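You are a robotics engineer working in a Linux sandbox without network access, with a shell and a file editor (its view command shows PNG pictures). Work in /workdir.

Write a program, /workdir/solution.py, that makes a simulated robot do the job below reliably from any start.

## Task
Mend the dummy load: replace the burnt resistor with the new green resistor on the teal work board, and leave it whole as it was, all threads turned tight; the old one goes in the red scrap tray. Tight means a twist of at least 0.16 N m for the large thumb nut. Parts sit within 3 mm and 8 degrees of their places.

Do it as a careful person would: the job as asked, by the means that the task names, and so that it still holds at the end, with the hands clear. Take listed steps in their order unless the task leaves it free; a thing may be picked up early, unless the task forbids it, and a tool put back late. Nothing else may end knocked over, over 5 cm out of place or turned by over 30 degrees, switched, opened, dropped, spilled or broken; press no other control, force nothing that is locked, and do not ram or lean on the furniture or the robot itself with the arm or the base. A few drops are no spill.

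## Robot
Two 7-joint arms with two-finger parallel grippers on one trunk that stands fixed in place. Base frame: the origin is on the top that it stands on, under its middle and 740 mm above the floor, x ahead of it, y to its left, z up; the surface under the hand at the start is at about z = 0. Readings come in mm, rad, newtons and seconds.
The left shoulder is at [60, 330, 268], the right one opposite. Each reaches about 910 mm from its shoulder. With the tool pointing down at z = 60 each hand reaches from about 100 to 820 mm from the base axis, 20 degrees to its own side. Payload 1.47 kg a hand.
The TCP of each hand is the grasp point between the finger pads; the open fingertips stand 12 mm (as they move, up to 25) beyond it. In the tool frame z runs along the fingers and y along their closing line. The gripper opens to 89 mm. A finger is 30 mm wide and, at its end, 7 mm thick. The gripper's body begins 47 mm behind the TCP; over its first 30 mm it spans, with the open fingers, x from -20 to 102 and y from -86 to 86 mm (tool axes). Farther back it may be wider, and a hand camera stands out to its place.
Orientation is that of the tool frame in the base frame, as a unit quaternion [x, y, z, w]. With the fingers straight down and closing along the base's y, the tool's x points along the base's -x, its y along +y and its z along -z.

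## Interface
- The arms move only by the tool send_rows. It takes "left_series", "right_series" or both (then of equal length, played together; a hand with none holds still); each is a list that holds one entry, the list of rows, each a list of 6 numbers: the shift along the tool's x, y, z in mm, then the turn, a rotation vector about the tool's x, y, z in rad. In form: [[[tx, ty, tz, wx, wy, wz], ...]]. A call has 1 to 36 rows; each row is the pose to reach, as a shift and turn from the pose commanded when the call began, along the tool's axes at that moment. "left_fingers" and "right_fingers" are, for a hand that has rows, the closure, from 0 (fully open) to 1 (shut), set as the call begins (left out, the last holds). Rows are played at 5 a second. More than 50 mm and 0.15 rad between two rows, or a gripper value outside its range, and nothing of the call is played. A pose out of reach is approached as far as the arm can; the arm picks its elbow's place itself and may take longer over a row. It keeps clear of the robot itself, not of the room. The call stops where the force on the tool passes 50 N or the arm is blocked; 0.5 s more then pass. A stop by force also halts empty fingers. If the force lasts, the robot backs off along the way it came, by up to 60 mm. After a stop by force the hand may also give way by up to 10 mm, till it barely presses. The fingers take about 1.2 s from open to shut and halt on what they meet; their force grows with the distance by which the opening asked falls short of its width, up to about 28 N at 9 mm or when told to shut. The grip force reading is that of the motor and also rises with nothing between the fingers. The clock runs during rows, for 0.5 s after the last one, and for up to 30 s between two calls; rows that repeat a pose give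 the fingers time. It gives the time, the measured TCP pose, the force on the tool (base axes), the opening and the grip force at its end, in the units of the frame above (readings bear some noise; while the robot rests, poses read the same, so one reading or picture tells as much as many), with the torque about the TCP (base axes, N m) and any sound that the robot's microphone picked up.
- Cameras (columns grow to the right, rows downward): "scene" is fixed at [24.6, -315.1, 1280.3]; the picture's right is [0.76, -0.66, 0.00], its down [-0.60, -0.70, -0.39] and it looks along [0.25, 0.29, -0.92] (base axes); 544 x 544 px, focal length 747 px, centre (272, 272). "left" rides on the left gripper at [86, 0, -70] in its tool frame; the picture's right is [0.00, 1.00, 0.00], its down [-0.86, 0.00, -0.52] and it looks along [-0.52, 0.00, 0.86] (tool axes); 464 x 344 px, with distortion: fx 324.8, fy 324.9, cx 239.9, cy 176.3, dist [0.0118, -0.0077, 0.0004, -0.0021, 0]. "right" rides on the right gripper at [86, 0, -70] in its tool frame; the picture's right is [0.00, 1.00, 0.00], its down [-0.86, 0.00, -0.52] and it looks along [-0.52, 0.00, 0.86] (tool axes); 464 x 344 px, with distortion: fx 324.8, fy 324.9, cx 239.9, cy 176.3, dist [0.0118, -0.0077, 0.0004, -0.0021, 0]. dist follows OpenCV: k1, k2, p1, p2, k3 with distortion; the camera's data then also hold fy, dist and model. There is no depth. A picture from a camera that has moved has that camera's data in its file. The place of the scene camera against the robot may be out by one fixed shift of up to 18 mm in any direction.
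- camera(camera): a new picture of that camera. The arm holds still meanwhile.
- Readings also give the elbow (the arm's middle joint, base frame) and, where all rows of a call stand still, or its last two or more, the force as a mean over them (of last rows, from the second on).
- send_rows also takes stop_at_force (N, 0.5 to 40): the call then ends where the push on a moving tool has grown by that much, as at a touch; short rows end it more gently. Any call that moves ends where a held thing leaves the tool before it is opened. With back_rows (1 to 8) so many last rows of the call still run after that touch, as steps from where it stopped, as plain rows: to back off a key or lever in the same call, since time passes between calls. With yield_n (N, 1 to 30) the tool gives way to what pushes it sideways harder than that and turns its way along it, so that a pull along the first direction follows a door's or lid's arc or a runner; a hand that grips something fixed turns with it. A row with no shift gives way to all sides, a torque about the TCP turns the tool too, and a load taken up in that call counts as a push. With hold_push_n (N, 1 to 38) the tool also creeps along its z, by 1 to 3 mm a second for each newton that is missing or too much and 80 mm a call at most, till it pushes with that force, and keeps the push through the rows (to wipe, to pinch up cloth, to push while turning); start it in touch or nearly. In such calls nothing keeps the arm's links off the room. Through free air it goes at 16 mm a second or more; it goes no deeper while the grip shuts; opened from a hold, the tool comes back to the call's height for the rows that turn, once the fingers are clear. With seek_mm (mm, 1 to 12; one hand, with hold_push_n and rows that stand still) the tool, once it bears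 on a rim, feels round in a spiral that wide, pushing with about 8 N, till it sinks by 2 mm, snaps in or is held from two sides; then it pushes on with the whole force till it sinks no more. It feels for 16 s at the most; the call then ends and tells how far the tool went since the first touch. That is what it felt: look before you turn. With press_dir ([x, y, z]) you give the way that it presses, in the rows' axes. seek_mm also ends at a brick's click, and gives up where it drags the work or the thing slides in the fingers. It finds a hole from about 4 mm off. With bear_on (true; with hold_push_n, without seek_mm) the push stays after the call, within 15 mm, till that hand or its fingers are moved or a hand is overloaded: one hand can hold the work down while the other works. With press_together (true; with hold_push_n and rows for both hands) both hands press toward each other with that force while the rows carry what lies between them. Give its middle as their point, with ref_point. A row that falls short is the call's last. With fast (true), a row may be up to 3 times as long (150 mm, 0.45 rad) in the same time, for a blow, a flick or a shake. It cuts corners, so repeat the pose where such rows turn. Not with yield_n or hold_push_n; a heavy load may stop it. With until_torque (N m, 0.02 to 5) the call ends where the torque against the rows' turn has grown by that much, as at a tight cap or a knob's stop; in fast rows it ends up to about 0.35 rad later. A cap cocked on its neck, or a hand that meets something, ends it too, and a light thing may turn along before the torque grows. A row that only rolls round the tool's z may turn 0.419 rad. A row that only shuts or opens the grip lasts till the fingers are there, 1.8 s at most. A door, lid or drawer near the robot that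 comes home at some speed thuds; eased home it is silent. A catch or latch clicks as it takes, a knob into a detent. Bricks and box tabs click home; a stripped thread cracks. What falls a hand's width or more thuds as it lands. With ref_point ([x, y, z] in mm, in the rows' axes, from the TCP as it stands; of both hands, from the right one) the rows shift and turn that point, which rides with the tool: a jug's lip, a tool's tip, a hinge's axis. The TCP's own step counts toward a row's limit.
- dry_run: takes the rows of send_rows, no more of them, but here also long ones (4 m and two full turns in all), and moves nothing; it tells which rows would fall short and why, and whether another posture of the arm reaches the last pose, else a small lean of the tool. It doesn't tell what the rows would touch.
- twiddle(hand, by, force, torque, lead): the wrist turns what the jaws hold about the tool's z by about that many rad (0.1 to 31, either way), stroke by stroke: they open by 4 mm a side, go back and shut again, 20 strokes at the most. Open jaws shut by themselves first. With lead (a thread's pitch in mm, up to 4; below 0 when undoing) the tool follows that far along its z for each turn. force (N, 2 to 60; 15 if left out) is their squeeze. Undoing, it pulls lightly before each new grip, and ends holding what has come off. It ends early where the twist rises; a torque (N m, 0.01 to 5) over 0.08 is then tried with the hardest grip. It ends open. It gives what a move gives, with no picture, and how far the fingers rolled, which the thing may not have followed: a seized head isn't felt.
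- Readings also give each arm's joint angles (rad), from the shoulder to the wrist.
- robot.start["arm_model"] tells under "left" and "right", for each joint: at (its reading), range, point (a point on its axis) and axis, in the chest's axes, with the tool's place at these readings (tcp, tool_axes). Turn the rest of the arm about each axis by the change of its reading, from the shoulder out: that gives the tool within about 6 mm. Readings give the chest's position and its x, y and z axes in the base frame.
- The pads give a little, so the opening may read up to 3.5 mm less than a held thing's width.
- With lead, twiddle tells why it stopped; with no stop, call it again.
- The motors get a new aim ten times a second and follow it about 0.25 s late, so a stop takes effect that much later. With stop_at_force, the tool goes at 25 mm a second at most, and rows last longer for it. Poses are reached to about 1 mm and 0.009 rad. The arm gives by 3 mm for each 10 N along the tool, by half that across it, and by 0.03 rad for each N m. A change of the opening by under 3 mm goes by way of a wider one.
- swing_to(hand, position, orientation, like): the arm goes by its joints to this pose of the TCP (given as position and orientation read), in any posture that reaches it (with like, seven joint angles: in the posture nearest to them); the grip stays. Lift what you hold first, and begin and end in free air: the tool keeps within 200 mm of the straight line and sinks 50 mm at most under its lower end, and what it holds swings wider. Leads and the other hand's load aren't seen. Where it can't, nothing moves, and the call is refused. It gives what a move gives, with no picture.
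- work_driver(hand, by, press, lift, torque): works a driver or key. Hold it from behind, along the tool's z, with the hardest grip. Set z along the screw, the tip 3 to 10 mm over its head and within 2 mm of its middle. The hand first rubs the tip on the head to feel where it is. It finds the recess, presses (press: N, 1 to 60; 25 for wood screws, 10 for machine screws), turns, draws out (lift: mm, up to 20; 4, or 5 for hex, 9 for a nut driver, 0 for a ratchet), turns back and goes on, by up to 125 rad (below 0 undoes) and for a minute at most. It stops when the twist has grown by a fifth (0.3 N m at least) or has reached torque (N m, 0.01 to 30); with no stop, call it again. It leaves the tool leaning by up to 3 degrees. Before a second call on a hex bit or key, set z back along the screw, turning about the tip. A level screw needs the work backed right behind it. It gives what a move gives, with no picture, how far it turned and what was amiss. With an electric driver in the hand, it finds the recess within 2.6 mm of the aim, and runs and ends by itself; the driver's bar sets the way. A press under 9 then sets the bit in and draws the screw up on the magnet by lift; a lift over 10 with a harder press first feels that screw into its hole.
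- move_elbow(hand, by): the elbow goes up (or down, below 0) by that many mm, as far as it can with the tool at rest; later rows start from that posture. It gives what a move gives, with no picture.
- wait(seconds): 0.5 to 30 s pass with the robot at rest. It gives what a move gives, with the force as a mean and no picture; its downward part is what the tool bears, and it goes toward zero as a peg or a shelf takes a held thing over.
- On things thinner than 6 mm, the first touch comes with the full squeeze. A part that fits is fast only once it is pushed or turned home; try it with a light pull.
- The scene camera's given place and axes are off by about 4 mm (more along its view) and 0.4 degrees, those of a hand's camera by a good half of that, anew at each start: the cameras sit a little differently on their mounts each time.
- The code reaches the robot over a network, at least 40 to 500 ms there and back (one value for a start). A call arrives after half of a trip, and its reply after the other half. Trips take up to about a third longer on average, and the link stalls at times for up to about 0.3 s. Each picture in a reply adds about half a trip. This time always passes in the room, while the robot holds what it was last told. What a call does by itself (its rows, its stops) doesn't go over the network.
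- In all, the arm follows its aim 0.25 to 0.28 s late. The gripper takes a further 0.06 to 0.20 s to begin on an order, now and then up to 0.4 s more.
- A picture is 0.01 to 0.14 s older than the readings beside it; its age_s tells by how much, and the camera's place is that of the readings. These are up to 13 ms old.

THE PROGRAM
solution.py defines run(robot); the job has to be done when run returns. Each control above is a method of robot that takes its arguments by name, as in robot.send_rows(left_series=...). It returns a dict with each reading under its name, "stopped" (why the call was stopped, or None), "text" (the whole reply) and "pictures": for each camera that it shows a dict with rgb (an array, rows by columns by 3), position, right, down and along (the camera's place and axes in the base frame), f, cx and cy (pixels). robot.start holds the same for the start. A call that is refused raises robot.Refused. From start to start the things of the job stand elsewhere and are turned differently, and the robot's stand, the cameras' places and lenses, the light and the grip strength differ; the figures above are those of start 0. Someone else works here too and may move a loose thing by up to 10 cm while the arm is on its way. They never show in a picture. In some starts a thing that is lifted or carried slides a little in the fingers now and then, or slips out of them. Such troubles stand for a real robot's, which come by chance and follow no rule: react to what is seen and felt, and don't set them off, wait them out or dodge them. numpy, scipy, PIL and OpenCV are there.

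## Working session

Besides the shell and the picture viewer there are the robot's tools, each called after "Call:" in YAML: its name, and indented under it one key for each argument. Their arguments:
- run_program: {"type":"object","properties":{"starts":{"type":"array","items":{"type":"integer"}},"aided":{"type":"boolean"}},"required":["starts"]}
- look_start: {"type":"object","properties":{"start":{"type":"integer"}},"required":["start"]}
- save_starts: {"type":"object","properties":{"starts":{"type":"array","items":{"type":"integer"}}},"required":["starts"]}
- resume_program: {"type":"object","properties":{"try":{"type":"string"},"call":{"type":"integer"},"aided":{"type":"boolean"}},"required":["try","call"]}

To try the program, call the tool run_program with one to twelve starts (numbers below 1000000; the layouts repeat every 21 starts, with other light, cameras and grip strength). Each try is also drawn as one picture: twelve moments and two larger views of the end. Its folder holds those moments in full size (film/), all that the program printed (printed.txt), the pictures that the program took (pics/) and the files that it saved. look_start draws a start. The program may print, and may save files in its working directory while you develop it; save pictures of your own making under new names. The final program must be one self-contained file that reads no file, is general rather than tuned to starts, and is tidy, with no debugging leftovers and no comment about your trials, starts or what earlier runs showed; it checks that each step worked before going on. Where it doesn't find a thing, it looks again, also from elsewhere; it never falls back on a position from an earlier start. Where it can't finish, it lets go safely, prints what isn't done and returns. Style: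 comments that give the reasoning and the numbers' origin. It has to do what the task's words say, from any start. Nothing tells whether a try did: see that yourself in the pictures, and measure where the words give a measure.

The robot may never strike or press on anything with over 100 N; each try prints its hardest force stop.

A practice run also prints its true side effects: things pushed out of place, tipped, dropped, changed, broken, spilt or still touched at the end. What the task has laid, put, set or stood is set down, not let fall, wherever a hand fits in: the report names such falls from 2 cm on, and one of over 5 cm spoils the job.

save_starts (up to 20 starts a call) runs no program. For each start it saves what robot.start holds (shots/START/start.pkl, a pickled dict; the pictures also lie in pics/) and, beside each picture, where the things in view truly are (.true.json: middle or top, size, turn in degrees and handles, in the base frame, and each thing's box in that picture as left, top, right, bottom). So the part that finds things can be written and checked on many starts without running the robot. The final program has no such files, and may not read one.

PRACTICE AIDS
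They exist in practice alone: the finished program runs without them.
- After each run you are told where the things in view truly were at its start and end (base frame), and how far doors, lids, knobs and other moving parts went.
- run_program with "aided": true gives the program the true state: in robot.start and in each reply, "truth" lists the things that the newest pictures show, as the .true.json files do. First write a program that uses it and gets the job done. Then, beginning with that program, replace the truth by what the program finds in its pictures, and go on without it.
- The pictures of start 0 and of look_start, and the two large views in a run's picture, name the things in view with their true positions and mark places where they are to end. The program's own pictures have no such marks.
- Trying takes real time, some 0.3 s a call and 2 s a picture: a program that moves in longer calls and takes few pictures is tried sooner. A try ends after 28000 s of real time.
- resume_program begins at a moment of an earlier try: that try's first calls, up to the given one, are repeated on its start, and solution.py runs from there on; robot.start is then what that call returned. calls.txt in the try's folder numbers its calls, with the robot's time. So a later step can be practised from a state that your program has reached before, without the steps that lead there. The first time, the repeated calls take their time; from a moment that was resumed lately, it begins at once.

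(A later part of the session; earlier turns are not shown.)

```bash
cd /workdir && cat src/d_bench.py
```

```text
# ---------------------------------------------------------------------------------------------
# The bench: where the parts are, and where there is room
# ---------------------------------------------------------------------------------------------

NUT_HOME = COVER_TOP + NUT.stand          # height of a nut's middle when it is screwed down,
NUT_LOOSE = NUT_HOME + THREAD_LENGTH      # and when it only rests on the start of the thread
LOOKOUT = 450.0                           # from this height the camera sees the board's whole depth

FINGER_REACH = 25.0  # of the tips beyond the TCP, when the fingers are nearly shut
PAD = 18.0           # round parts are held this far beyond the TCP, so that the tips clear the board
CLEARANCE = 22.0     # the fingers open by this much more than what they take
STEP = np.pi / 12    # between the yaws, and between the pitches, that are considered
PITCHES = STEP * np.arange(-3, 5)  # they span over a quarter turn, enough to stand a fallen part up

# offset: of the TCP from the part's middle; width: of the part between the fingers; axis: the
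# part's, toward the end that is to be its top; rights: whether it has room to right a fallen part.
Grasp = namedtuple("Grasp", "offset yaw pitch width axis rights")


class Part:
    """A thing of the job. `sure` is the share of its outline that a close look must confirm.

    Upright, it is gripped across `width`, with the TCP `grip` mm above its pose's centre.
    """

    def __init__(self, name, kind, sure, width=0.0, grip=0.0):
        self.name, self.kind, self.sure, self.width, self.grip = name, kind, sure, width, grip
        self.opening = width + CLEARANCE
        self.pose = None  # as last seen
        self.missed = []  # grasps that did not work where it is now

    def block(self):
        """(pose, plan size, top) of a box round it."""
        kind, (centre, axis) = self.kind, self.pose
        top = centre[2] + (kind.height(-axis) if isinstance(kind, Round) else 0)
        return Pose(centre, level(heading(axis))), kind.plan(axis), top


def covers(pose, size, place):
    offset = (place - pose.centre) @ turn(heading(pose.axis) * UP)
    return bool(np.all(np.abs(offset[:2]) < np.array(size) / 2))


def spread(*spans):
    """Points that fill a box, at most 10 mm apart."""
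    ticks = [np.linspace(low, high, int(np.ceil((high - low) / 10)) + 1) for low, high in spans]
    return np.stack(np.meshgrid(*ticks), -1).reshape(-1, len(spans))


def footprint(kind, axis):
    """Points that fill a part's plan, about its middle."""
    length, width = kind.plan(axis)
    return spread((-length / 2, length / 2), (-width / 2, width / 2), (0, 0)) @ turn(heading(axis) * UP).T


@functools.cache
def hand_points(opening):
    """Points on the lower faces of the hand, in the tool frame."""
    finger = opening / 2
    boxes = [(-15, 15, finger + 8, FINGER_REACH, 4), (-15, 15, finger + 12, 4, -18),  # fingers
             (-17, 17, finger + 32, -18, -43),                                        # knuckles
             (-20, 102, 86, -43, -73), (-50, 102, 86, -73, -110),                     # body and camera
             (-55, 55, 55, -110, -215), (-112, 112, 60, -215, -290)]                  # wrist
    return np.vstack([spread(xs, (-side, side), zs) for back, front, side, low, high in boxes
                      for xs, zs in (((back, front), (low, low)), ((back, back), (high, low)),
                                     ((front, front), (high, low)))])


def opening_for(grasp):
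    return min(grasp.width + CLEARANCE, FULL_OPENING)


def sight_line(place, eye):
    return np.linspace(place, eye, 15)[2:]


def swing_limit(pitch):
    """Of the wrist. With the hand nearly flat, the forearm only stays well up near its middle."""
    return WRIST_SWING + 0.3 if pitch < 0.6 else 0.9


def underhang(part, grip, pitch):
    """How far the hand, at that pitch, reaches below the part that it holds."""
    axes = tool_axes(0, pitch)
    return -((hand_points(round(part.opening)) - grip.centre) @ axes[2]).min() - part.kind.height(axes @ grip.axis)


def set_downs(part, grip):
    """(flaw, pitch, tilt at rest) of the ways to set down a part that is held so, the best first.

    The pitch is chosen to leave it as near upright as may be, and near one of its rests.
    """
    if isinstance(part.kind, Oblong):
        return [(0.0, 0.0, 0.0)]
    ways, upright = [], np.arctan2(grip.axis[0], -grip.axis[2])
    for pitch in np.clip(PITCHES + wrap(24 * upright) / 24, PITCHES[0], PITCHES[-1]).round(2):
        axis, fall = tool_axes(0, pitch) @ grip.axis, max(0, underhang(part, grip, pitch))
        rest = tilt_of(part.kind.settled(axis))
        if fall < 8:
            ways.append((30 * rest + 20 * abs(tilt_of(axis) - rest) + fall + 2 * abs(pitch), pitch, rest))
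    return sorted(ways)


class Bench:
    """Finds the parts with the hand camera and keeps track of them."""

    def __init__(self, arm):
        self.arm = arm
        self.load = Part("dummy load", SHUT_LOAD, sure=0.45)
        self.tray = Part("scrap tray", TRAY, sure=0.35)
        self.cover = Part("cover", COVER, sure=0.55, width=46, grip=1)
        self.nuts = [Part(f"{which} nut", NUT, sure=0.5, width=25, grip=18) for which in ("first", "second")]
        self.new = Part("new resistor", RESISTOR, sure=0.45, width=19, grip=35)
        self.burnt = Part("burnt resistor", BURNT, sure=0.55, width=19, grip=35)
        self.socket = None  # the burnt resistor's, as an offset along the load
        self.chart = None

    # Places on the load

    def on_load(self, offset, z):
        return at_height(self.load.pose.centre + offset * self.load.pose.axis, z)

    def seat(self, socket):
        return Pose(self.on_load(socket, BASE_TOP + RESISTOR.stand), UP)

    def in_socket(self, part):
        return (part in (self.new, self.burnt) and self.socket is not None and part.pose is not None
                and np.linalg.norm(part.pose.centre - self.seat(self.socket).centre) < 6)

    def in_tray(self, part):
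        """Standing or lying in it. If the tray slopes off the board, it may topple onto the rim."""
        on_rim = not part.kind.upright(part.pose.axis) and part.block()[2] > self.tray.block()[2] + 8
        return self.floor_under(part, part.pose.centre) == TRAY_FLOOR and not on_rim

    def stud_under(self, part, pose):
        """The stud that the part must be on at this pose, if any."""
        on_top = part in self.nuts and pose.centre[2] > COVER_TOP and pose.axis[2] > 0.9
        return next((stud for stud in STUDS if on_top and gap(self.on_load(stud, 0), pose.centre) < 10), None)

    def occupant(self, view, socket):
        """RESISTOR, BURNT or None: a good one shows its green side, the burnt one a brown cap."""
        seat = self.seat(socket)
        if view.match(RESISTOR, seat) > 0.45:
            return RESISTOR
        cap = arc(seat.centre + RESISTOR.stand * UP, UP, level(0), 5.0, 12)[0]
        return BURNT if view.has("brown", cap).mean() > 0.5 else None

    # The first look round

    def survey(self, scene):
        """Chart the board, find the load, the tray and the new resistor, and calibrate."""
        middle = self.board_in(scene)
        for _ in range(3):
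            views = [self.arm.look_down(eye) for eye in self.lookouts(middle)[:3]]
            board = np.vstack([view.tint[teal(view.tint)] for view in views])
            if not len(board):
                middle = self.board_in(self.arm.robot.camera(camera="scene")["pictures"]["scene"])
                continue
            self.arm.board_tint = np.median(board, 0)
            for view in views:
                view.board_tint = self.arm.board_tint
            self.chart = Chart(views, middle)
            if gap(self.chart.middle, middle) < 60:
                break
            middle = self.chart.middle
        if self.chart is None:
            raise Trouble("the teal board is not in sight")
        self.pick_out(self.load, views)
        self.calibrate(views)
        self.chart.explain(self.load.pose, np.add(BASE_SIZE, (2 * PLUG, 0)))
        for part in (self.tray, self.new):
            self.pick_out(part, views)
            self.chart.explain(*part.block()[:2])

    def board_in(self, scene):
        """The board's middle by the scene camera, which is good to some cm; else below the hand."""
        view = View(scene, np.array(scene["position"], float),
                    np.array([scene["right"], scene["down"], scene["along"]], float).T)
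        mask = cv2.morphologyEx(teal(view.tint).astype(np.uint8), cv2.MORPH_OPEN, np.ones((5, 5), np.uint8))
        if np.count_nonzero(mask) < 1000:
            return at_height(self.arm.position, BOARD_TOP)
        points = view.on_level(np.argwhere(mask)[:, ::-1], BOARD_TOP)
        return np.percentile(points, [2, 98], axis=0).mean(0)  # the arms hide some of it

    @staticmethod
    def lookouts(middle):
        """Camera places; the first three see past the fingers to every spot on the board."""
        shifts = [(-20, 150), (-20, 0), (-20, -150), (120, -230), (120, 0), (120, 230), (-90, 80), (-90, -200)]
        return [at_height(middle[:2] + shift, LOOKOUT) for shift in shifts]

    def pick_out(self, part, views):
        found = [entry for view in views for entry in self.candidates(part, view)]
        if found:
            self.note(part, max(found, key=lambda entry: entry[0])[1])
        else:
            self.find(part)

    def calibrate(self, views):
        """See both nuts from far, near and four sides: that fixes camera and load to 0.4 mm."""
        for _ in range(2):
            views = views + [self.arm.look_down(self.on_load(0, STUD_TIP + 200))]
            for yaw in np.linspace(1, -1, 4) * WRIST_SWING:
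                self.arm.move(self.on_load(0, 175), outward(self.load.pose.centre) + yaw, 0.0)
                views.append(self.arm.look())
            marks = []
            for view in views:
                for guess in sightings(view, NUT, [COVER_TOP]):
                    stud = self.stud_under(self.nuts[0], guess)
                    if stud is not None:
                        pose, support = fit(view, NUT.outline, guess, (3, 3, 0))
                        if support > 0.6:
                            marks.append((view, STUDS.index(stud), view.project(pose.centre)))
            if len(marks) >= 9:
                break
            views = []
            self.find(self.load)
        else:
            raise Trouble("the two thumb nuts are not to be seen on the load")
        spots = self.arm.calibrate(marks, np.array([self.on_load(stud, NUT_HOME) for stud in STUDS]))
        self.load.pose = Pose(at_height(spots.mean(0), COVER_TOP), unit(spots[1] - spots[0]))
        self.cover.pose = self.load.pose
        for nut, spot in zip(self.nuts, spots):
            nut.pose = Pose(spot, UP)

    # Finding a part

    def floor_under(self, part, place):
        """Height of what would bear the part there; None among the clutter beside the board."""
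        if part is self.tray:
            return BOARD_TOP
        if part is not self.load:
            if part is not self.cover and covers(self.cover.pose, COVER.size, place):
                return self.cover.pose.centre[2]
            if covers(self.load.pose, BASE_SIZE, place):
                return BASE_TOP
            if covers(self.tray.pose, TRAY.size, place):
                return TRAY_FLOOR
        cell = self.chart.cell(place)
        return BOARD_TOP if self.chart.board[cell] else None if self.chart.clutter[cell] else 0.0

    def twins(self, part):
        """Middles of the things that look just like the part."""
        if part in self.nuts:
            return [nut.pose.centre for nut in self.nuts if nut is not part and nut.pose]
        if part is self.new and self.socket is not None:
            return [self.seat(socket).centre for socket in SOCKETS if socket != self.socket]
        return []

    def candidates(self, part, view, guesses=()):
        """(score, pose, support) for each place where the view may show the part, best first."""
        def is_twin(place):
            sight = unit(place - view.eye)
            return any(np.linalg.norm(np.cross(twin - view.eye, sight)) < 12 for twin in self.twins(part))

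        def may_rest(place, floor):
            round_about = place + 8 * np.array([level(quarter * np.pi / 2) for quarter in range(4)])
            return any(self.floor_under(part, spot) == floor for spot in round_about) and not is_twin(place)

        kind = part.kind
        floors = {0.0, BOARD_TOP, TRAY_FLOOR, BASE_TOP, self.cover.pose.centre[2] if self.cover.pose else 0.0}
        guesses = [*guesses, *sightings(view, kind, floors, may_rest)[:8]]
        fits = [fit(view, kind.outline, guess, (4, 4, 0), (0, 0, 12 if isinstance(kind, Round) else 3))
                for guess in guesses]
        if part.width and not any(support >= part.sure for _, support in fits):  # it may be propped up
            fits += [fit(view, kind.outline, guess, (4, 4, 8), (8, 8, 8), reaches=(12, 8, 6, 4, 3, 2, 2))
                     for guess in guesses[:4]]
        found = []
        for pose, support in fits:
            match = view.match(kind, pose)
            in_view = view.shows(view.project(pose.centre), margin=15)
            if in_view and match > max(0.45, part.sure) and not is_twin(pose.centre):
                # Of poses that fit alike, the likelier is upright and rests on what is under it.
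                upright = abs(pose.axis[2]) > 0.999
                borne = (round(pose.centre[2] - kind.height(pose.axis)) == self.floor_under(part, pose.centre)
                         and pose.axis @ kind.settled(pose.axis) > 0.999)
                # A nut on its head fits both ways up about as well; an upright one half as well inverted.
                inverted = not kind.reversible and pose.axis[2] < -0.999
                found.append((match * support * (1 + 0.15 * upright + 0.3 * borne + 0.6 * inverted), pose, support))
        return sorted(found, key=lambda entry: -entry[0])

    def note(self, part, pose):
        """Keep the pose. A thing that looks the same both ways round keeps its sense."""
        if part.kind.reversible:
            sense = part.pose.axis if part.pose else level(outward(pose.centre)) + 2 * UP
            pose = Pose(pose.centre, pose.axis * (1 if pose.axis @ sense >= 0 else -1))
        if part is self.load and part.kind is SHUT_LOAD:
            self.cover.pose = pose
            if part.pose and max(gap(pose.centre + stud * pose.axis, self.on_load(stud, 0)) for stud in STUDS) < 2:
                return  # within the cover's play on its studs: the load itself has not moved
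        riders = [(nut, self.stud_under(nut, nut.pose)) for nut in self.nuts if part is self.load and nut.pose]
        part.pose = pose
        for nut, stud in riders:
            if stud is not None:
                nut.pose = Pose(self.on_load(stud, nut.pose.centre[2]), UP)

    def recognise(self, part, view):
        """Update the part's pose from a close look, if that shows it beyond doubt."""
        guesses = [part.pose]
        stud = self.stud_under(part, part.pose)
        if stud is not None:
            guesses = [Pose(self.on_load(stud, z), UP) for z in (NUT_HOME, NUT_LOOSE)]
        found = self.candidates(part, view, guesses)
        if not found or found[0][2] < part.sure:
            return False
        pose = found[0][1]
        stud = self.stud_under(part, pose)
        if stud is not None:  # its height is where the line of sight to it passes the stud
            sight, axis = pose.centre - view.eye, self.on_load(stud, 0)
            share = (axis - view.eye)[:2] @ sight[:2] / (sight[:2] @ sight[:2])
            pose = Pose(at_height(axis, np.clip(view.eye[2] + share * sight[2], NUT_HOME, NUT_LOOSE)), UP)
        self.note(part, pose)
        return True

    def stays(self, part):
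        """Whether a new look shows the part where it was, as far as other things let it be seen."""
        before, view = part.pose, self.arm.look()
        if not self.recognise(part, view):
            hidden = self.chart.room(self.blocks(part))(sight_line(before.centre, view.eye)) < 5
            return hidden or view.match(part.kind, before) > 0.35
        swing = np.linalg.norm(part.pose.axis - before.axis) * max(part.kind.plan(before.axis)) / 2
        return max(np.linalg.norm(part.pose.centre - before.centre), swing) < 4

    def confirm(self, part):
        """Look at the part from right above it, if need be from two sides. Returns the view of it."""
        arm, misses = self.arm, 0
        for _ in range(4):
            before = part.pose.centre
            yaw = self.view_yaw(part)
            if misses:
                yaw -= np.copysign(2.0, yaw - outward(before))
            over = at_height(before, max(TRAVEL, arm.position[2]) if arm.held_width else TRAVEL)
            arm.travel(over + 20 * (part is self.cover) * level(yaw), yaw)  # so that both its ends show
            view = arm.look()
            if not self.recognise(part, view):
                misses += 1
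                if misses == 2:
                    break
            elif gap(before, part.pose.centre) < 15:
                if self.stud_under(part, part.pose) is not None:
                    self.follow_stud(part, view)
                return view
        return None

    def follow_stud(self, nut, view):
        """Place a nut on its stud by a second view: twisting it may turn the load about the other stud."""
        arm, stud = self.arm, self.stud_under(nut, nut.pose)
        arm.move(yaw=arm.yaw - np.copysign(WRIST_SWING, arm.yaw - outward(nut.pose.centre)))
        normals, levels = [], []
        for view in (view, arm.look()):
            seen = [pose.centre for _, pose, support in self.candidates(nut, view, [nut.pose])
                    if support >= nut.sure and self.stud_under(nut, pose) == stud]
            if not seen:
                return
            normals.append(np.cross(np.eye(3), unit(seen[0] - view.eye)))  # of planes through its line of sight
            levels.append(normals[-1] @ view.eye)
        place = np.linalg.lstsq(np.vstack(normals), np.hstack(levels), rcond=None)[0]
        nut.pose = Pose(at_height(place, np.clip(place[2], NUT_HOME, NUT_LOOSE)), UP)
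        place = at_height(place, self.load.pose.centre[2])
        axis = unit(stud * (place - self.on_load(-stud, place[2])))
        self.load.pose = Pose(place - stud * axis, axis)

    def find(self, part):
        """Look where the part was, then at the load, then all over. Returns the view of it."""
        if part.pose and not self.in_socket(part):
            stud, view = self.stud_under(part, part.pose), self.confirm(part)
            if view and stud in (None, self.stud_under(part, part.pose)):
                return view
        last = part.pose
        if isinstance(part.kind, Round):  # it may be in the load, or have been moved with it
            view = self.find(self.load)
            if self.socket is not None and self.occupant(view, self.socket) is part.kind:
                part.pose = self.seat(self.socket)
                return view
        nearby = [at_height(last.centre, 330)] if last else []
        for eye in nearby + self.lookouts(self.chart.middle):
            tried = []
            for _, pose, _ in self.candidates(part, self.arm.look_down(eye)):
                in_range = 140 < gap(pose.centre, SHOULDER) < 720
                if in_range and len(tried) < 3 and all(gap(pose.centre, place) > 30 for place in tried):
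                    tried.append(pose.centre)
                    self.note(part, pose)
                    if view := self.confirm(part):
                        return view
                    part.pose = last
        raise Trouble(f"the {part.name} is nowhere to be seen")

    def take_stock(self, part):
        """Look again at the loose things round the part: one may have been moved into the way."""
        for other in (self.tray, self.cover, self.new, *self.nuts):
            if other is not part and not self.in_socket(other) and gap(other.pose.centre, part.pose.centre) < 300:
                with contextlib.suppress(Trouble):
                    self.find(other)

    # Room for the hand

    def blocks(self, but):
        """The known things but one, as (pose, plan size, top)."""
        def post(offset, width, top):
            return Pose(self.on_load(offset, top), self.load.pose.axis), (width, width), top

        tray, load, loose = self.tray.pose, self.load.pose, (self.new, self.burnt, self.cover, *self.nuts)
        return [self.tray.block(), (tray, np.subtract(TRAY.size, 12), TRAY_FLOOR),
                (load, np.add(BASE_SIZE, (2 * PLUG, 0)), BASE_TOP),
                *(post(socket, 27, SOCKET_RIM) for socket in SOCKETS),
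                *(post(socket, 19, BASE_TOP + RESISTOR.length) for socket in SOCKETS if socket != self.socket),
                *(part.block() for part in loose if part.pose and part is not but),
                *(post(stud, 7, STUD_TIP) for stud in STUDS)]

    def fixed_yaw(self, part):
        """The yaw for a part that leaves no choice, else None."""
        centre, axis = part.pose
        if part is self.cover:
            return within_wrist(heading(axis), centre)
        if part is self.tray or self.in_socket(part):  # in the load the fingers only fit across the row
            return nearest_yaw(heading(axis if part is self.tray else self.load.pose.axis), centre)
        return outward(centre) if self.stud_under(part, part.pose) is not None else None

    def view_yaw(self, part):
        if part is self.load:  # from its side, where its resistors do not hide each other
            return nearest_yaw(heading(part.pose.axis) + np.pi / 2, part.pose.centre)
        grasps = self.grasps(part)
        return (self.in_reach(part.pose, grasps[:12]) or grasps[0]).yaw

    def holds(self, part, pose):
        """(grasp, flaw) for each way to take a loose round part, whatever stands round it."""
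        kind, (centre, axis) = part.kind, pose
        pitches, ends = PITCHES, [axis, -axis] if kind.reversible else [axis]
        if kind.upright(axis):
            pitches, ends = [0.0], [UP]
        yaws = within_wrist(heading(axis) + STEP * np.arange(24), centre)
        for yaw, pitch, end, aside in itertools.product(yaws, pitches, ends, (0, -10, 10)):
            swing, axes = abs(yaw - outward(centre)), tool_axes(yaw, pitch)
            # The fingers close on its flanks or on its ends, and either way they may be a little askew.
            slant = np.arcsin(min(1, abs(end @ axes[:, 1])))
            endwise, askew = slant > np.pi / 4, min(slant, np.pi / 2 - slant)
            if swing > swing_limit(pitch) or askew > min(0.55, 18 / kind.length):
                continue
            grip = Pose([aside, 0, PAD] - (0 if endwise else part.grip - PAD) * end @ axes, end @ axes)
            lift = max(0, underhang(part, grip, pitch) + 2)  # that keeps the hand 2 mm off the floor
            if lift > 7:
                continue
            grip = Pose(grip.centre + lift * -UP @ axes, grip.axis)
            across = grip.axis[[0, 2, 1]]
            flaw = 1.5 * lift + 1.2 * abs(aside) + 3 * swing + 4 * abs(pitch) + 20 * askew + 5 * endwise
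            chores, _, rest = set_downs(part, grip)[0]
            grasp = Grasp(-axes @ grip.centre, yaw, pitch, kind.height(across) + kind.height(-across), end,
                          rights=rest < min(map(tilt_of, ends)) - 0.3)
            yield grasp, flaw + chores * (endwise or part is not self.burnt)  # scrap need not stand

    def grasps(self, part, pose=None):
        """The ways to take the part, best first: clear of other things, and with it in sight."""
        if pose is None:
            pose, yaw = part.pose, self.fixed_yaw(part)
            if yaw is not None:
                return [Grasp(part.grip * UP, yaw, 0.0, part.width, pose.axis if part is self.cover else UP, False)]
        room, rated = self.chart.room(self.blocks(part)), []
        for grasp, flaw in self.holds(part, pose):
            tcp, axes = pose.centre + grasp.offset, tool_axes(grasp.yaw, grasp.pitch)
            hand = room(tcp + hand_points(round(opening_for(grasp))) @ axes.T)
            sight = room(sight_line(pose.centre, tcp + axes @ CAMERA_PLACE))
            missed = sum(abs(grasp.yaw - old.yaw) + abs(grasp.pitch - old.pitch) < 0.5 for old in part.missed)
            cramped = 15 * (4 - hand) if hand < 4 else 0  # from the first cell on, that outweighs all else
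            merit = min(hand, 20) - cramped + 0.5 * np.clip(sight, -5, 15) - flaw - 20 * missed
            rated.append((merit, grasp._replace(rights=grasp.rights and not cramped)))
        return [grasp for _, grasp in sorted(rated, key=lambda entry: -entry[0])]

    def in_reach(self, pose, grasps):
        return next((grasp for grasp in grasps
                     if self.arm.reaches(pose.centre + grasp.offset, grasp.yaw, grasp.pitch)), None)

    def spots(self, part, grip, pitch):
        """(pose, yaw) for each spot to lay the part at, the roomiest and handiest first.

        grip is its pose in the tool frame, and pitch the hand's when it lets go.
        """
        kind, axes, blocks = part.kind, tool_axes(0, pitch), self.blocks(part)
        axis = kind.settled(axes @ grip.axis)
        if part in self.nuts and self.socket is None and kind.upright(axis):  # keep the cover its room
            for pose, _ in self.spots(self.cover, Pose(self.cover.grip * UP, level(0)), 0.0)[:1]:
                blocks.append((pose, COVER.size, pose.centre[2]))
        room = self.chart.room(blocks)

        # All as seen from the board under the part's middle, at yaw 0.
        middle = (BOARD_TOP + kind.height(axis)) * UP
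        points = np.vstack([hand_points(round(part.opening)), sight_line(grip.centre, CAMERA_PLACE)])
        hand = middle + (points - grip.centre) @ axes.T
        foot = footprint(kind, axis) + 0.5 * UP

        places, spots = self.chart.places, []
        places = places[(gap(places, SHOULDER) > 280) & (gap(places, SHOULDER) < 660)]
        for yaw in heading(self.load.pose.axis) + np.pi / 4 * np.arange(8):
            swing = np.abs(wrap(yaw - heading((places - SHOULDER).T)))
            wrist = gap(places - WRIST_BACK * np.sin(pitch) * level(yaw), SHOULDER)
            handy = (swing < swing_limit(pitch)) & (wrist > WRIST_RANGE[0]) & (wrist < WRIST_RANGE[1])
            near = places[handy]
            for_hand, for_foot = (room(near[:, None] + shape @ turn(yaw * UP).T) for shape in (hand, foot))
            # Well away from the other things it neither hides them nor is in the way of taking them.
            merit = (np.minimum(for_hand, 25) + 0.4 * np.minimum(for_foot, 60) - 2 * swing[handy]
                     - 0.03 * gap(near, self.load.pose.centre) - 0.3 * np.maximum(gap(near, SHOULDER) - 570, 0))
            fits = np.minimum(for_hand, for_foot) > 3
            spots += [(score, Pose(place + middle, turn(yaw * UP) @ axis), within_wrist(yaw, place))
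                      for score, place in zip(merit[fits], near[fits])]
        # Spots next to a better one are left out: if that will not do, neither will they.
        distinct = {}
        for _, pose, yaw in sorted(spots, key=lambda spot: -spot[0]):
            distinct.setdefault((*pose.centre[:2] // 48, round(yaw, 1)), (pose, yaw))
        return list(distinct.values())

    def spot(self, part, grip):
        """(pose, yaw, pitch) for setting the part down: upright, or else where it can be righted."""
        def can_right(pose):
            return self.in_reach(pose, [grasp for grasp in self.grasps(part, pose) if grasp.rights][:3])

        for _, pitch, rest in set_downs(part, grip):
            spots = self.spots(part, grip, pitch)
            promising = (spot for spot in spots if rest and can_right(spot[0]))
            for pose, yaw in itertools.chain(promising, spots):
                if self.arm.reaches(pose.centre - tool_axes(yaw, pitch) @ grip.centre, yaw, pitch):
                    return pose, yaw, pitch
        raise Trouble(f"there is no free spot in reach for the {part.name}")
```

```bash
cd /workdir && cat src/e_job.py; ls runs/034_start20 runs/034_start80
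```

```text
# ---------------------------------------------------------------------------------------------
# The job
# ---------------------------------------------------------------------------------------------

TRIES = 12
SLIDE = 20.0                 # a carried part may sink this far in the fingers
LOW, HIGH = 85.0, 150.0      # its underside: just over the loose things, or well over the studs
STROKE = 2 * WRIST_SWING     # of the wrist, on a nut
STROKE_RISE = PITCH * STROKE / (2 * np.pi)
STROKE_OPENING = 36.0        # 5 mm on each side of a nut
TIGHT = 0.27                 # the 0.16 N m asked for, and three times the noise of the wrist's reading
# Sockets, holes and nuts have about 1 mm of play. After a miss the aim is moved round by this.
NUDGES = [(0, 0), (0, 0), (1.2, 0), (-1.2, 0), (0, 1.2), (0, -1.2), (1.5, 1.5), (-1.5, 1.5), (-1.5, -1.5), (1.5, -1.5)]


class Job:
    def __init__(self, robot):
        self.robot = robot
        self.arm = Arm(robot)
        self.bench = Bench(self.arm)
        self.held = None   # the part last gripped,
        self.grasp = None  # how it was taken,
        self.grip = None   # and its pose in the tool frame, for as long as it is carried

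    def steps(self):
        bench = self.bench
        return [
            ("find the parts", self.look_round),
            ("take off the first nut", lambda: self.bring(bench.nuts[0], self.lay_down)),
            ("take off the second nut", lambda: self.bring(bench.nuts[1], self.lay_down)),
            ("take off the cover", self.take_off_cover),
            ("take out the burnt resistor", self.take_out_burnt),
            ("plug in the new resistor", lambda: self.bring(bench.new, self.plug_in)),
            ("put the cover back", lambda: self.bring(bench.cover, self.put_cover_on)),
            ("screw on and tighten the first nut", lambda: self.bring(bench.nuts[0], self.screw_on)),
            ("screw on and tighten the second nut", lambda: self.bring(bench.nuts[1], self.screw_on)),
            ("check the closed load", self.check_load),
            ("leave the burnt resistor in the scrap tray", self.check_scrap),
        ]

    # Taking and putting

    def bring(self, part, put):
        """Pick the part up and put(part) it; after any setback find it again and start over."""
        bench = self.bench
        for _ in range(TRIES):
            try:
                if self.arm.held_width:  # it is askew or would not go in: take it and the load afresh
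                    self.empty_hand()
                    bench.find(bench.load)
                self.arm.get_ready()  # rows let the elbow drift, which costs reach
                bench.find(part)
                if part is not bench.burnt or not bench.in_tray(part):
                    self.pick_up(part)
                    put(part)
                return
            except Setback as setback:
                print(f"The {part.name}: {setback}. Trying again.")
        raise Trouble(f"the {part.name} did not get there in {TRIES} tries")

    def empty_hand(self):
        """Set down what is carried. A nut that is still on its thread is only let go."""
        if self.arm.held_width and self.grip:
            self.lay_down(self.held)
        elif self.arm.held_width:
            self.arm.open(STROKE_OPENING)

    def reach_for(self, part):
        """Bring the open fingers round the part, watching on the way down that it stays put."""
        arm, bench = self.arm, self.bench
        for _ in range(3):
            grasp = bench.in_reach(part.pose, bench.grasps(part))
            if grasp is None:
                raise Trouble(f"the {part.name} is out of reach")
            part.missed.append(grasp)
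            arm.open(opening_for(grasp))
            arm.travel(at_height(part.pose.centre + grasp.offset, TRAVEL), grasp.yaw, grasp.pitch)
            # First stop: the fingertips 12 mm over its top.
            over = part.block()[2] + 12 + FINGER_REACH - (part.pose.centre + grasp.offset)[2]
            for height in (over, 0):
                if arm.move(part.pose.centre + grasp.offset + height * UP, guard=6):
                    bench.take_stock(part)
                    break
                # One in a socket is placed by the load, and is hard to see among its neighbours.
                if not bench.in_socket(part) and not bench.stays(part):
                    break
            else:
                return grasp
            bench.find(part)
        raise Setback("the fingers could not get round it")

    def pick_up(self, part):
        arm, bench = self.arm, self.bench
        self.held, self.grasp, self.grip = part, self.reach_for(part), None
        if bench.stud_under(part, part.pose) is not None:
            self.unscrew(part)
        else:
            arm.shut()
        position, axes = arm.measured()
        self.grip = Pose(axes.T @ (part.pose.centre - position), axes.T @ self.grasp.axis)
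        start = arm.position
        if arm.move(start + 25 * UP, guard=15):
            arm.move(start, guard=4)
            arm.open(opening_for(self.grasp))
            raise Setback("it is caught on something")
        part.missed = []
        if part is bench.cover:
            bench.load.kind, bench.load.pose = OPEN_LOAD, Pose(bench.on_load(0, BASE_TOP), bench.load.pose.axis)
        squarely = -4.5 < arm.held_width - part.width < 2.5  # the pads may give by 3.5 mm
        if not (squarely and (part.kind.upright(part.pose.axis) or part is bench.burnt)):
            raise Setback("it has to be stood up first")

    def carry(self, part, place, yaw, pitch=0.0):
        """Take the part over that place, and no higher than need be, in case it slips.

        A fall onto the load would do the most harm, so the part comes to it and leaves it from the
        side, keeps 80 mm from its axis along its length, and is turned at the end further from it.
        """
        arm, load = self.arm, self.bench.load.pose
        ends = [at_height(arm.position, 0), at_height(place, 0)]
        near, far = sorted(ends, key=lambda end: gap(end, load.centre))
        way = [near, far]
        if covers(load, BASE_SIZE, near) and not covers(load, BASE_SIZE, far):
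            across = np.cross(UP, load.axis)
            aside = (far - near) @ across
            lane = np.copysign(80, aside) * across
            way[1:1] = [near + lane, far + lane - aside * across] if abs(aside) < 80 else [near + lane]
        way, meanwhile = (way[::-1], yaw) if far is ends[0] else (way, arm.yaw)
        room = self.bench.chart.room(self.bench.blocks(part))
        for aim in [*(np.r_[point, easy_yaw(meanwhile, point), 0] for point in way), np.r_[way[-1], yaw, pitch]]:
            height = LOW if self.passes_low(part, aim, room) else HIGH
            height += part.kind.stand + np.linalg.norm(self.grip.centre)
            arm.travel(at_height(arm.position, height), arm.yaw, arm.pitch)
            arm.travel(at_height(aim, height), *aim[3:])

    def passes_low(self, part, aim, room):
        """Whether the upright hand can take the part to that aim low down, with room for the fingers."""
        foot = footprint(part.kind, tool_axes(0) @ self.grip.axis)
        swept = [at_height(pose, LOW - SLIDE) + foot @ turn(pose[3] * UP).T
                 for pose in np.linspace(self.arm.aim(), aim, 24)]
        return abs(self.arm.pitch) + abs(aim[4]) < 0.05 and room(np.vstack(swept)) > 20

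    def measure_grip(self, part):
        """See how the part sits in the fingers now; it may have slid down in them."""
        view = self.arm.look()
        position, axes = view.tool
        centre, axis = position + axes @ self.grip.centre, axes @ self.grip.axis
        # Its colour shows the slide to a few mm; its edges settle the matter.
        slid = sorted((Pose(centre - slide * UP, axis) for slide in range(-9, 28, 3)),
                      key=lambda pose: -view.match(part.kind, pose))
        pose, support = max((fit(view, part.kind.outline, guess, (1, 1, 3), (0, 0, 1), axes, (6, 4, 3, 2, 2))
                             for guess in [Pose(centre, axis), *slid[:3]]), key=lambda result: result[1])
        if support < part.sure:
            raise Setback("it sits askew in the fingers")
        self.grip = Pose(axes.T @ (pose.centre - position), axes.T @ pose.axis)

    def tcp_for(self, centre):
        """Where the TCP must be for the held part's middle to be there."""
        return centre - tool_axes(self.arm.yaw, self.arm.pitch) @ self.grip.centre

    def touch_down(self, part, pose):
        """Lower the part until it bears, and let go."""
        tcp = self.tcp_for(pose.centre)
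        if not (self.arm.move(tcp + 10 * UP, guard=4) or self.arm.move(tcp - 15 * UP, step=3, guard=3)):
            raise Setback("there was nothing under it")
        self.release(part, pose)

    def release(self, part, pose):
        self.arm.open(self.arm.held_width + 14)  # much wider, and the fingers could wedge in the tray
        part.pose, self.grip = pose, None

    def lay_down(self, part):
        """Set the part on a free spot of the board, as near to upright as the hand can turn it."""
        bench = self.bench
        pose, yaw, pitch = bench.spot(part, self.grip)
        self.carry(part, pose.centre, yaw, pitch)
        self.touch_down(part, pose)
        bench.find(part)
        if bench.floor_under(part, part.pose.centre) != BOARD_TOP:
            raise Setback("it did not stay on the board")

    def insert(self, part, centre, yaw, depth, in_view=0.0):
        """Lower the part into its seat, whose rim it meets `depth` mm before it is home.

        From `in_view` mm over home upward, nothing stands between it and the camera.
        """
        arm = self.arm
        self.carry(part, centre, yaw)
        self.measure_grip(part)
        for nudge in NUDGES:
            aim = centre + [*nudge, 0]
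            arm.move(self.tcp_for(aim) + (max(depth, in_view) + 6) * UP, guard=6)
            self.measure_grip(part)
            tcp = self.tcp_for(aim)
            if not (arm.move(tcp + (depth + 4) * UP, guard=6) or arm.move(tcp - 6 * UP, step=2.5, guard=6.5)):
                break
            short = arm.measured()[0][2] - tcp[2]
            if abs(short) < 4:
                return
            if short < 0:
                break
            arm.move(arm.position + 5 * UP)
        raise Setback("it would not go home")

    # The steps

    def look_round(self):
        park_right_arm(self.robot)
        self.arm.get_ready()
        self.bench.survey(self.robot.start["pictures"]["scene"])

    def unscrew(self, nut):
        """Undo the nut between the open fingers, stroke by stroke, and end up holding it."""
        arm = self.arm
        for _ in range(14):  # the thread's six turns take nine strokes
            arm.roll(outward(nut.pose.centre) - WRIST_SWING - arm.yaw)
            arm.shut()
            arm.roll(STROKE, STROKE_RISE)
            nut.pose = Pose(nut.pose.centre + STROKE_RISE * UP, UP)
            if nut.pose.centre[2] > NUT_LOOSE + 0.5 and self.lifts(nut):
                return
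            arm.open(STROKE_OPENING)
        raise Setback("it does not come off its stud")

    def lifts(self, nut):
        """Whether a light pull lifts the nut. A thread holds back with over 2 N for each mm.

        Only the downward force counts: a free nut may rub on its stud just as hard sideways.
        """
        arm, start = self.arm, self.arm.position
        for height in (2, 4):
            arm.move(start + height * UP)
            if arm.reading["left_wrist_force"][2] < -3:
                arm.move(start)
                return False
        nut.pose = Pose(nut.pose.centre + height * UP, UP)
        return True

    def take_off_cover(self):
        bench = self.bench
        bench.find(bench.load)
        self.bring(bench.cover, self.lay_down)

    def take_out_burnt(self):
        bench = self.bench
        for _ in range(3):
            view = bench.find(bench.load)
            occupants = [bench.occupant(view, socket) for socket in SOCKETS]
            if occupants.count(RESISTOR) == len(SOCKETS) - 1 and BURNT in occupants:
                break
        else:
            raise Trouble("no single resistor in the load looks burnt")
        bench.socket = SOCKETS[occupants.index(BURNT)]
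        bench.burnt.pose = bench.seat(bench.socket)
        try:
            self.bring(bench.burnt, self.put_in_tray)
        except Trouble as trouble:  # lost scrap is no reason to leave the load open
            print(f"Left until the end: {trouble}.")
            self.empty_hand()
        if bench.occupant(bench.find(bench.load), bench.socket) is not None:
            raise Trouble("the burnt resistor's socket is not empty")

    def put_in_tray(self, part):
        bench, tray = self.bench, self.bench.tray
        self.carry(part, tray.pose.centre, bench.fixed_yaw(tray))
        for _ in range(TRIES):
            bench.find(tray)
            axis = tool_axes(bench.fixed_yaw(tray)) @ self.grip.axis
            centre = at_height(tray.pose.centre, TRAY_FLOOR + part.kind.height(axis))
            self.carry(part, centre, bench.fixed_yaw(tray))
            # A last look with the resistor's foot still well over the rim.
            if not self.arm.move(self.tcp_for(centre) + 45 * UP, guard=4) and bench.stays(tray):
                break
        else:
            raise Setback("the tray does not stay put")
        self.touch_down(part, Pose(centre, axis))
        bench.find(tray)
        bench.find(part)
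        if not bench.in_tray(part):
            raise Setback("it is not in the tray")

    def plug_in(self, part):
        bench = self.bench
        centre = bench.seat(bench.socket).centre
        yaw = nearest_yaw(heading(bench.load.pose.axis), centre)
        self.insert(part, centre, yaw, SOCKET_RIM - BASE_TOP, in_view=STUD_TIP - BASE_TOP)
        self.release(part, Pose(centre, UP))
        bench.find(part)
        if not bench.in_socket(part):
            raise Setback("it is not in its socket")

    def put_cover_on(self, cover):
        bench, load = self.bench, self.bench.load
        centre = at_height(load.pose.centre, COVER_TOP)
        # Its top is 2 mm thick and goes over the studs.
        self.insert(cover, centre, within_wrist(heading(load.pose.axis), centre), STUD_TIP - COVER_TOP + 2)
        self.release(cover, Pose(centre, load.pose.axis))
        bench.find(cover)
        if np.linalg.norm(cover.pose.centre - centre) > 2.5:
            raise Setback("it does not sit on the load")
        load.kind, load.pose = SHUT_LOAD, Pose(centre, load.pose.axis)

    def screw_on(self, nut):
        arm, bench = self.arm, self.bench
        centre = bench.on_load(STUDS[bench.nuts.index(nut)], NUT_LOOSE)
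        middle = outward(centre)
        self.insert(nut, centre, easy_yaw(arm.yaw, centre), STUD_TIP - (NUT_LOOSE - NUT.stand))
        # The stud holds it now. Grip it anew about the stud's axis and run it down.
        self.release(nut, Pose(centre, UP))
        arm.move(centre + nut.grip * UP)
        for _ in range(12):
            arm.roll(middle + WRIST_SWING - arm.yaw)
            arm.shut()
            sink = min(STROKE_RISE, arm.position[2] - NUT_HOME - nut.grip)
            snug = arm.roll(-STROKE, -sink, until_torque=0.1)  # running free it takes under 0.05
            arm.open(STROKE_OPENING)
            if snug:
                break
        else:
            raise Setback("its thread does not catch")
        nut.pose = Pose(at_height(centre, NUT_HOME), UP)
        for _ in range(4):
            arm.move(nut.pose.centre + nut.grip * UP, middle)
            arm.twiddle(by=6, torque=TIGHT, lead=PITCH)
            if self.bears_twist(nut):
                self.confirm_home(nut)
                return
        raise Setback("it does not get tight")

    def bears_twist(self, nut):
        """Turn on in small steps; returns whether the wrist has read a tight nut three times.

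        The fingers' jolts on the nut's eight flats can end a twiddle early, so its word is not
        enough. They ride over a tight nut, with a peak of twist just past each flat. The hand
        rests while it reads tight, for at about 0.5 N m the whole load begins to turn.
        """
        arm, steps, step = self.arm, 90, 0.035  # that is four flats
        arm.move(nut.pose.centre + nut.grip * UP, outward(nut.pose.centre) + steps * step / 2)
        arm.shut()
        tight, proofs = False, 0
        for _ in range(steps):
            arm.roll(0.0 if tight else -step)
            tight = arm.reading["left_wrist_torque"][2] > TIGHT
            proofs += tight
            if proofs == 3:
                break
        arm.open(STROKE_OPENING)
        return proofs == 3

    def confirm_home(self, nut):
        self.bench.find(nut)
        if self.bench.stud_under(nut, nut.pose) is None or nut.pose.centre[2] > NUT_HOME + 2.5:
            raise Setback("it is not down on the cover")

    def check_load(self):
        self.bench.find(self.bench.load)
        for nut in self.bench.nuts:
            self.confirm_home(nut)

    def check_scrap(self):
        self.bench.find(self.bench.tray)
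        self.bring(self.bench.burnt, self.put_in_tray)  # only a look, if it is still there

    def stand_clear(self):
        """Set down anything still held, and take the hand away to its own side."""
        for _ in range(2):
            with contextlib.suppress(Setback, Trouble, self.robot.Refused):
                self.empty_hand()
        with contextlib.suppress(Setback, self.robot.Refused):
            if self.arm.held_width:  # no better place: let go wherever it first bears
                self.arm.move(at_height(self.arm.position, FINGER_REACH), guard=3)
                self.release(self.held, self.held.pose)
            aside = SHOULDER + [250, 100, 60]
            self.arm.rise(aside[2])
            self.arm.travel(aside, outward(aside))


def run(robot):
    job = Job(robot)
    steps = job.steps()
    for number, (_, step) in enumerate(steps):
        try:
            step()
        except Exception as reason:  # whatever it is, the hand must not be left in the work
            print(f"Stopped: {reason}. Not done: " + "; ".join(name for name, _ in steps[number:]) + ".")
            break
    else:
        print("The dummy load is mended, and the burnt resistor is in the scrap tray.")
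    job.stand_clear()
runs/034_start20:
calls.txt
film
film.png
pics
printed.txt
solution.py

runs/034_start80:
calls.txt
film
film.png
pics
printed.txt
solution.py
```

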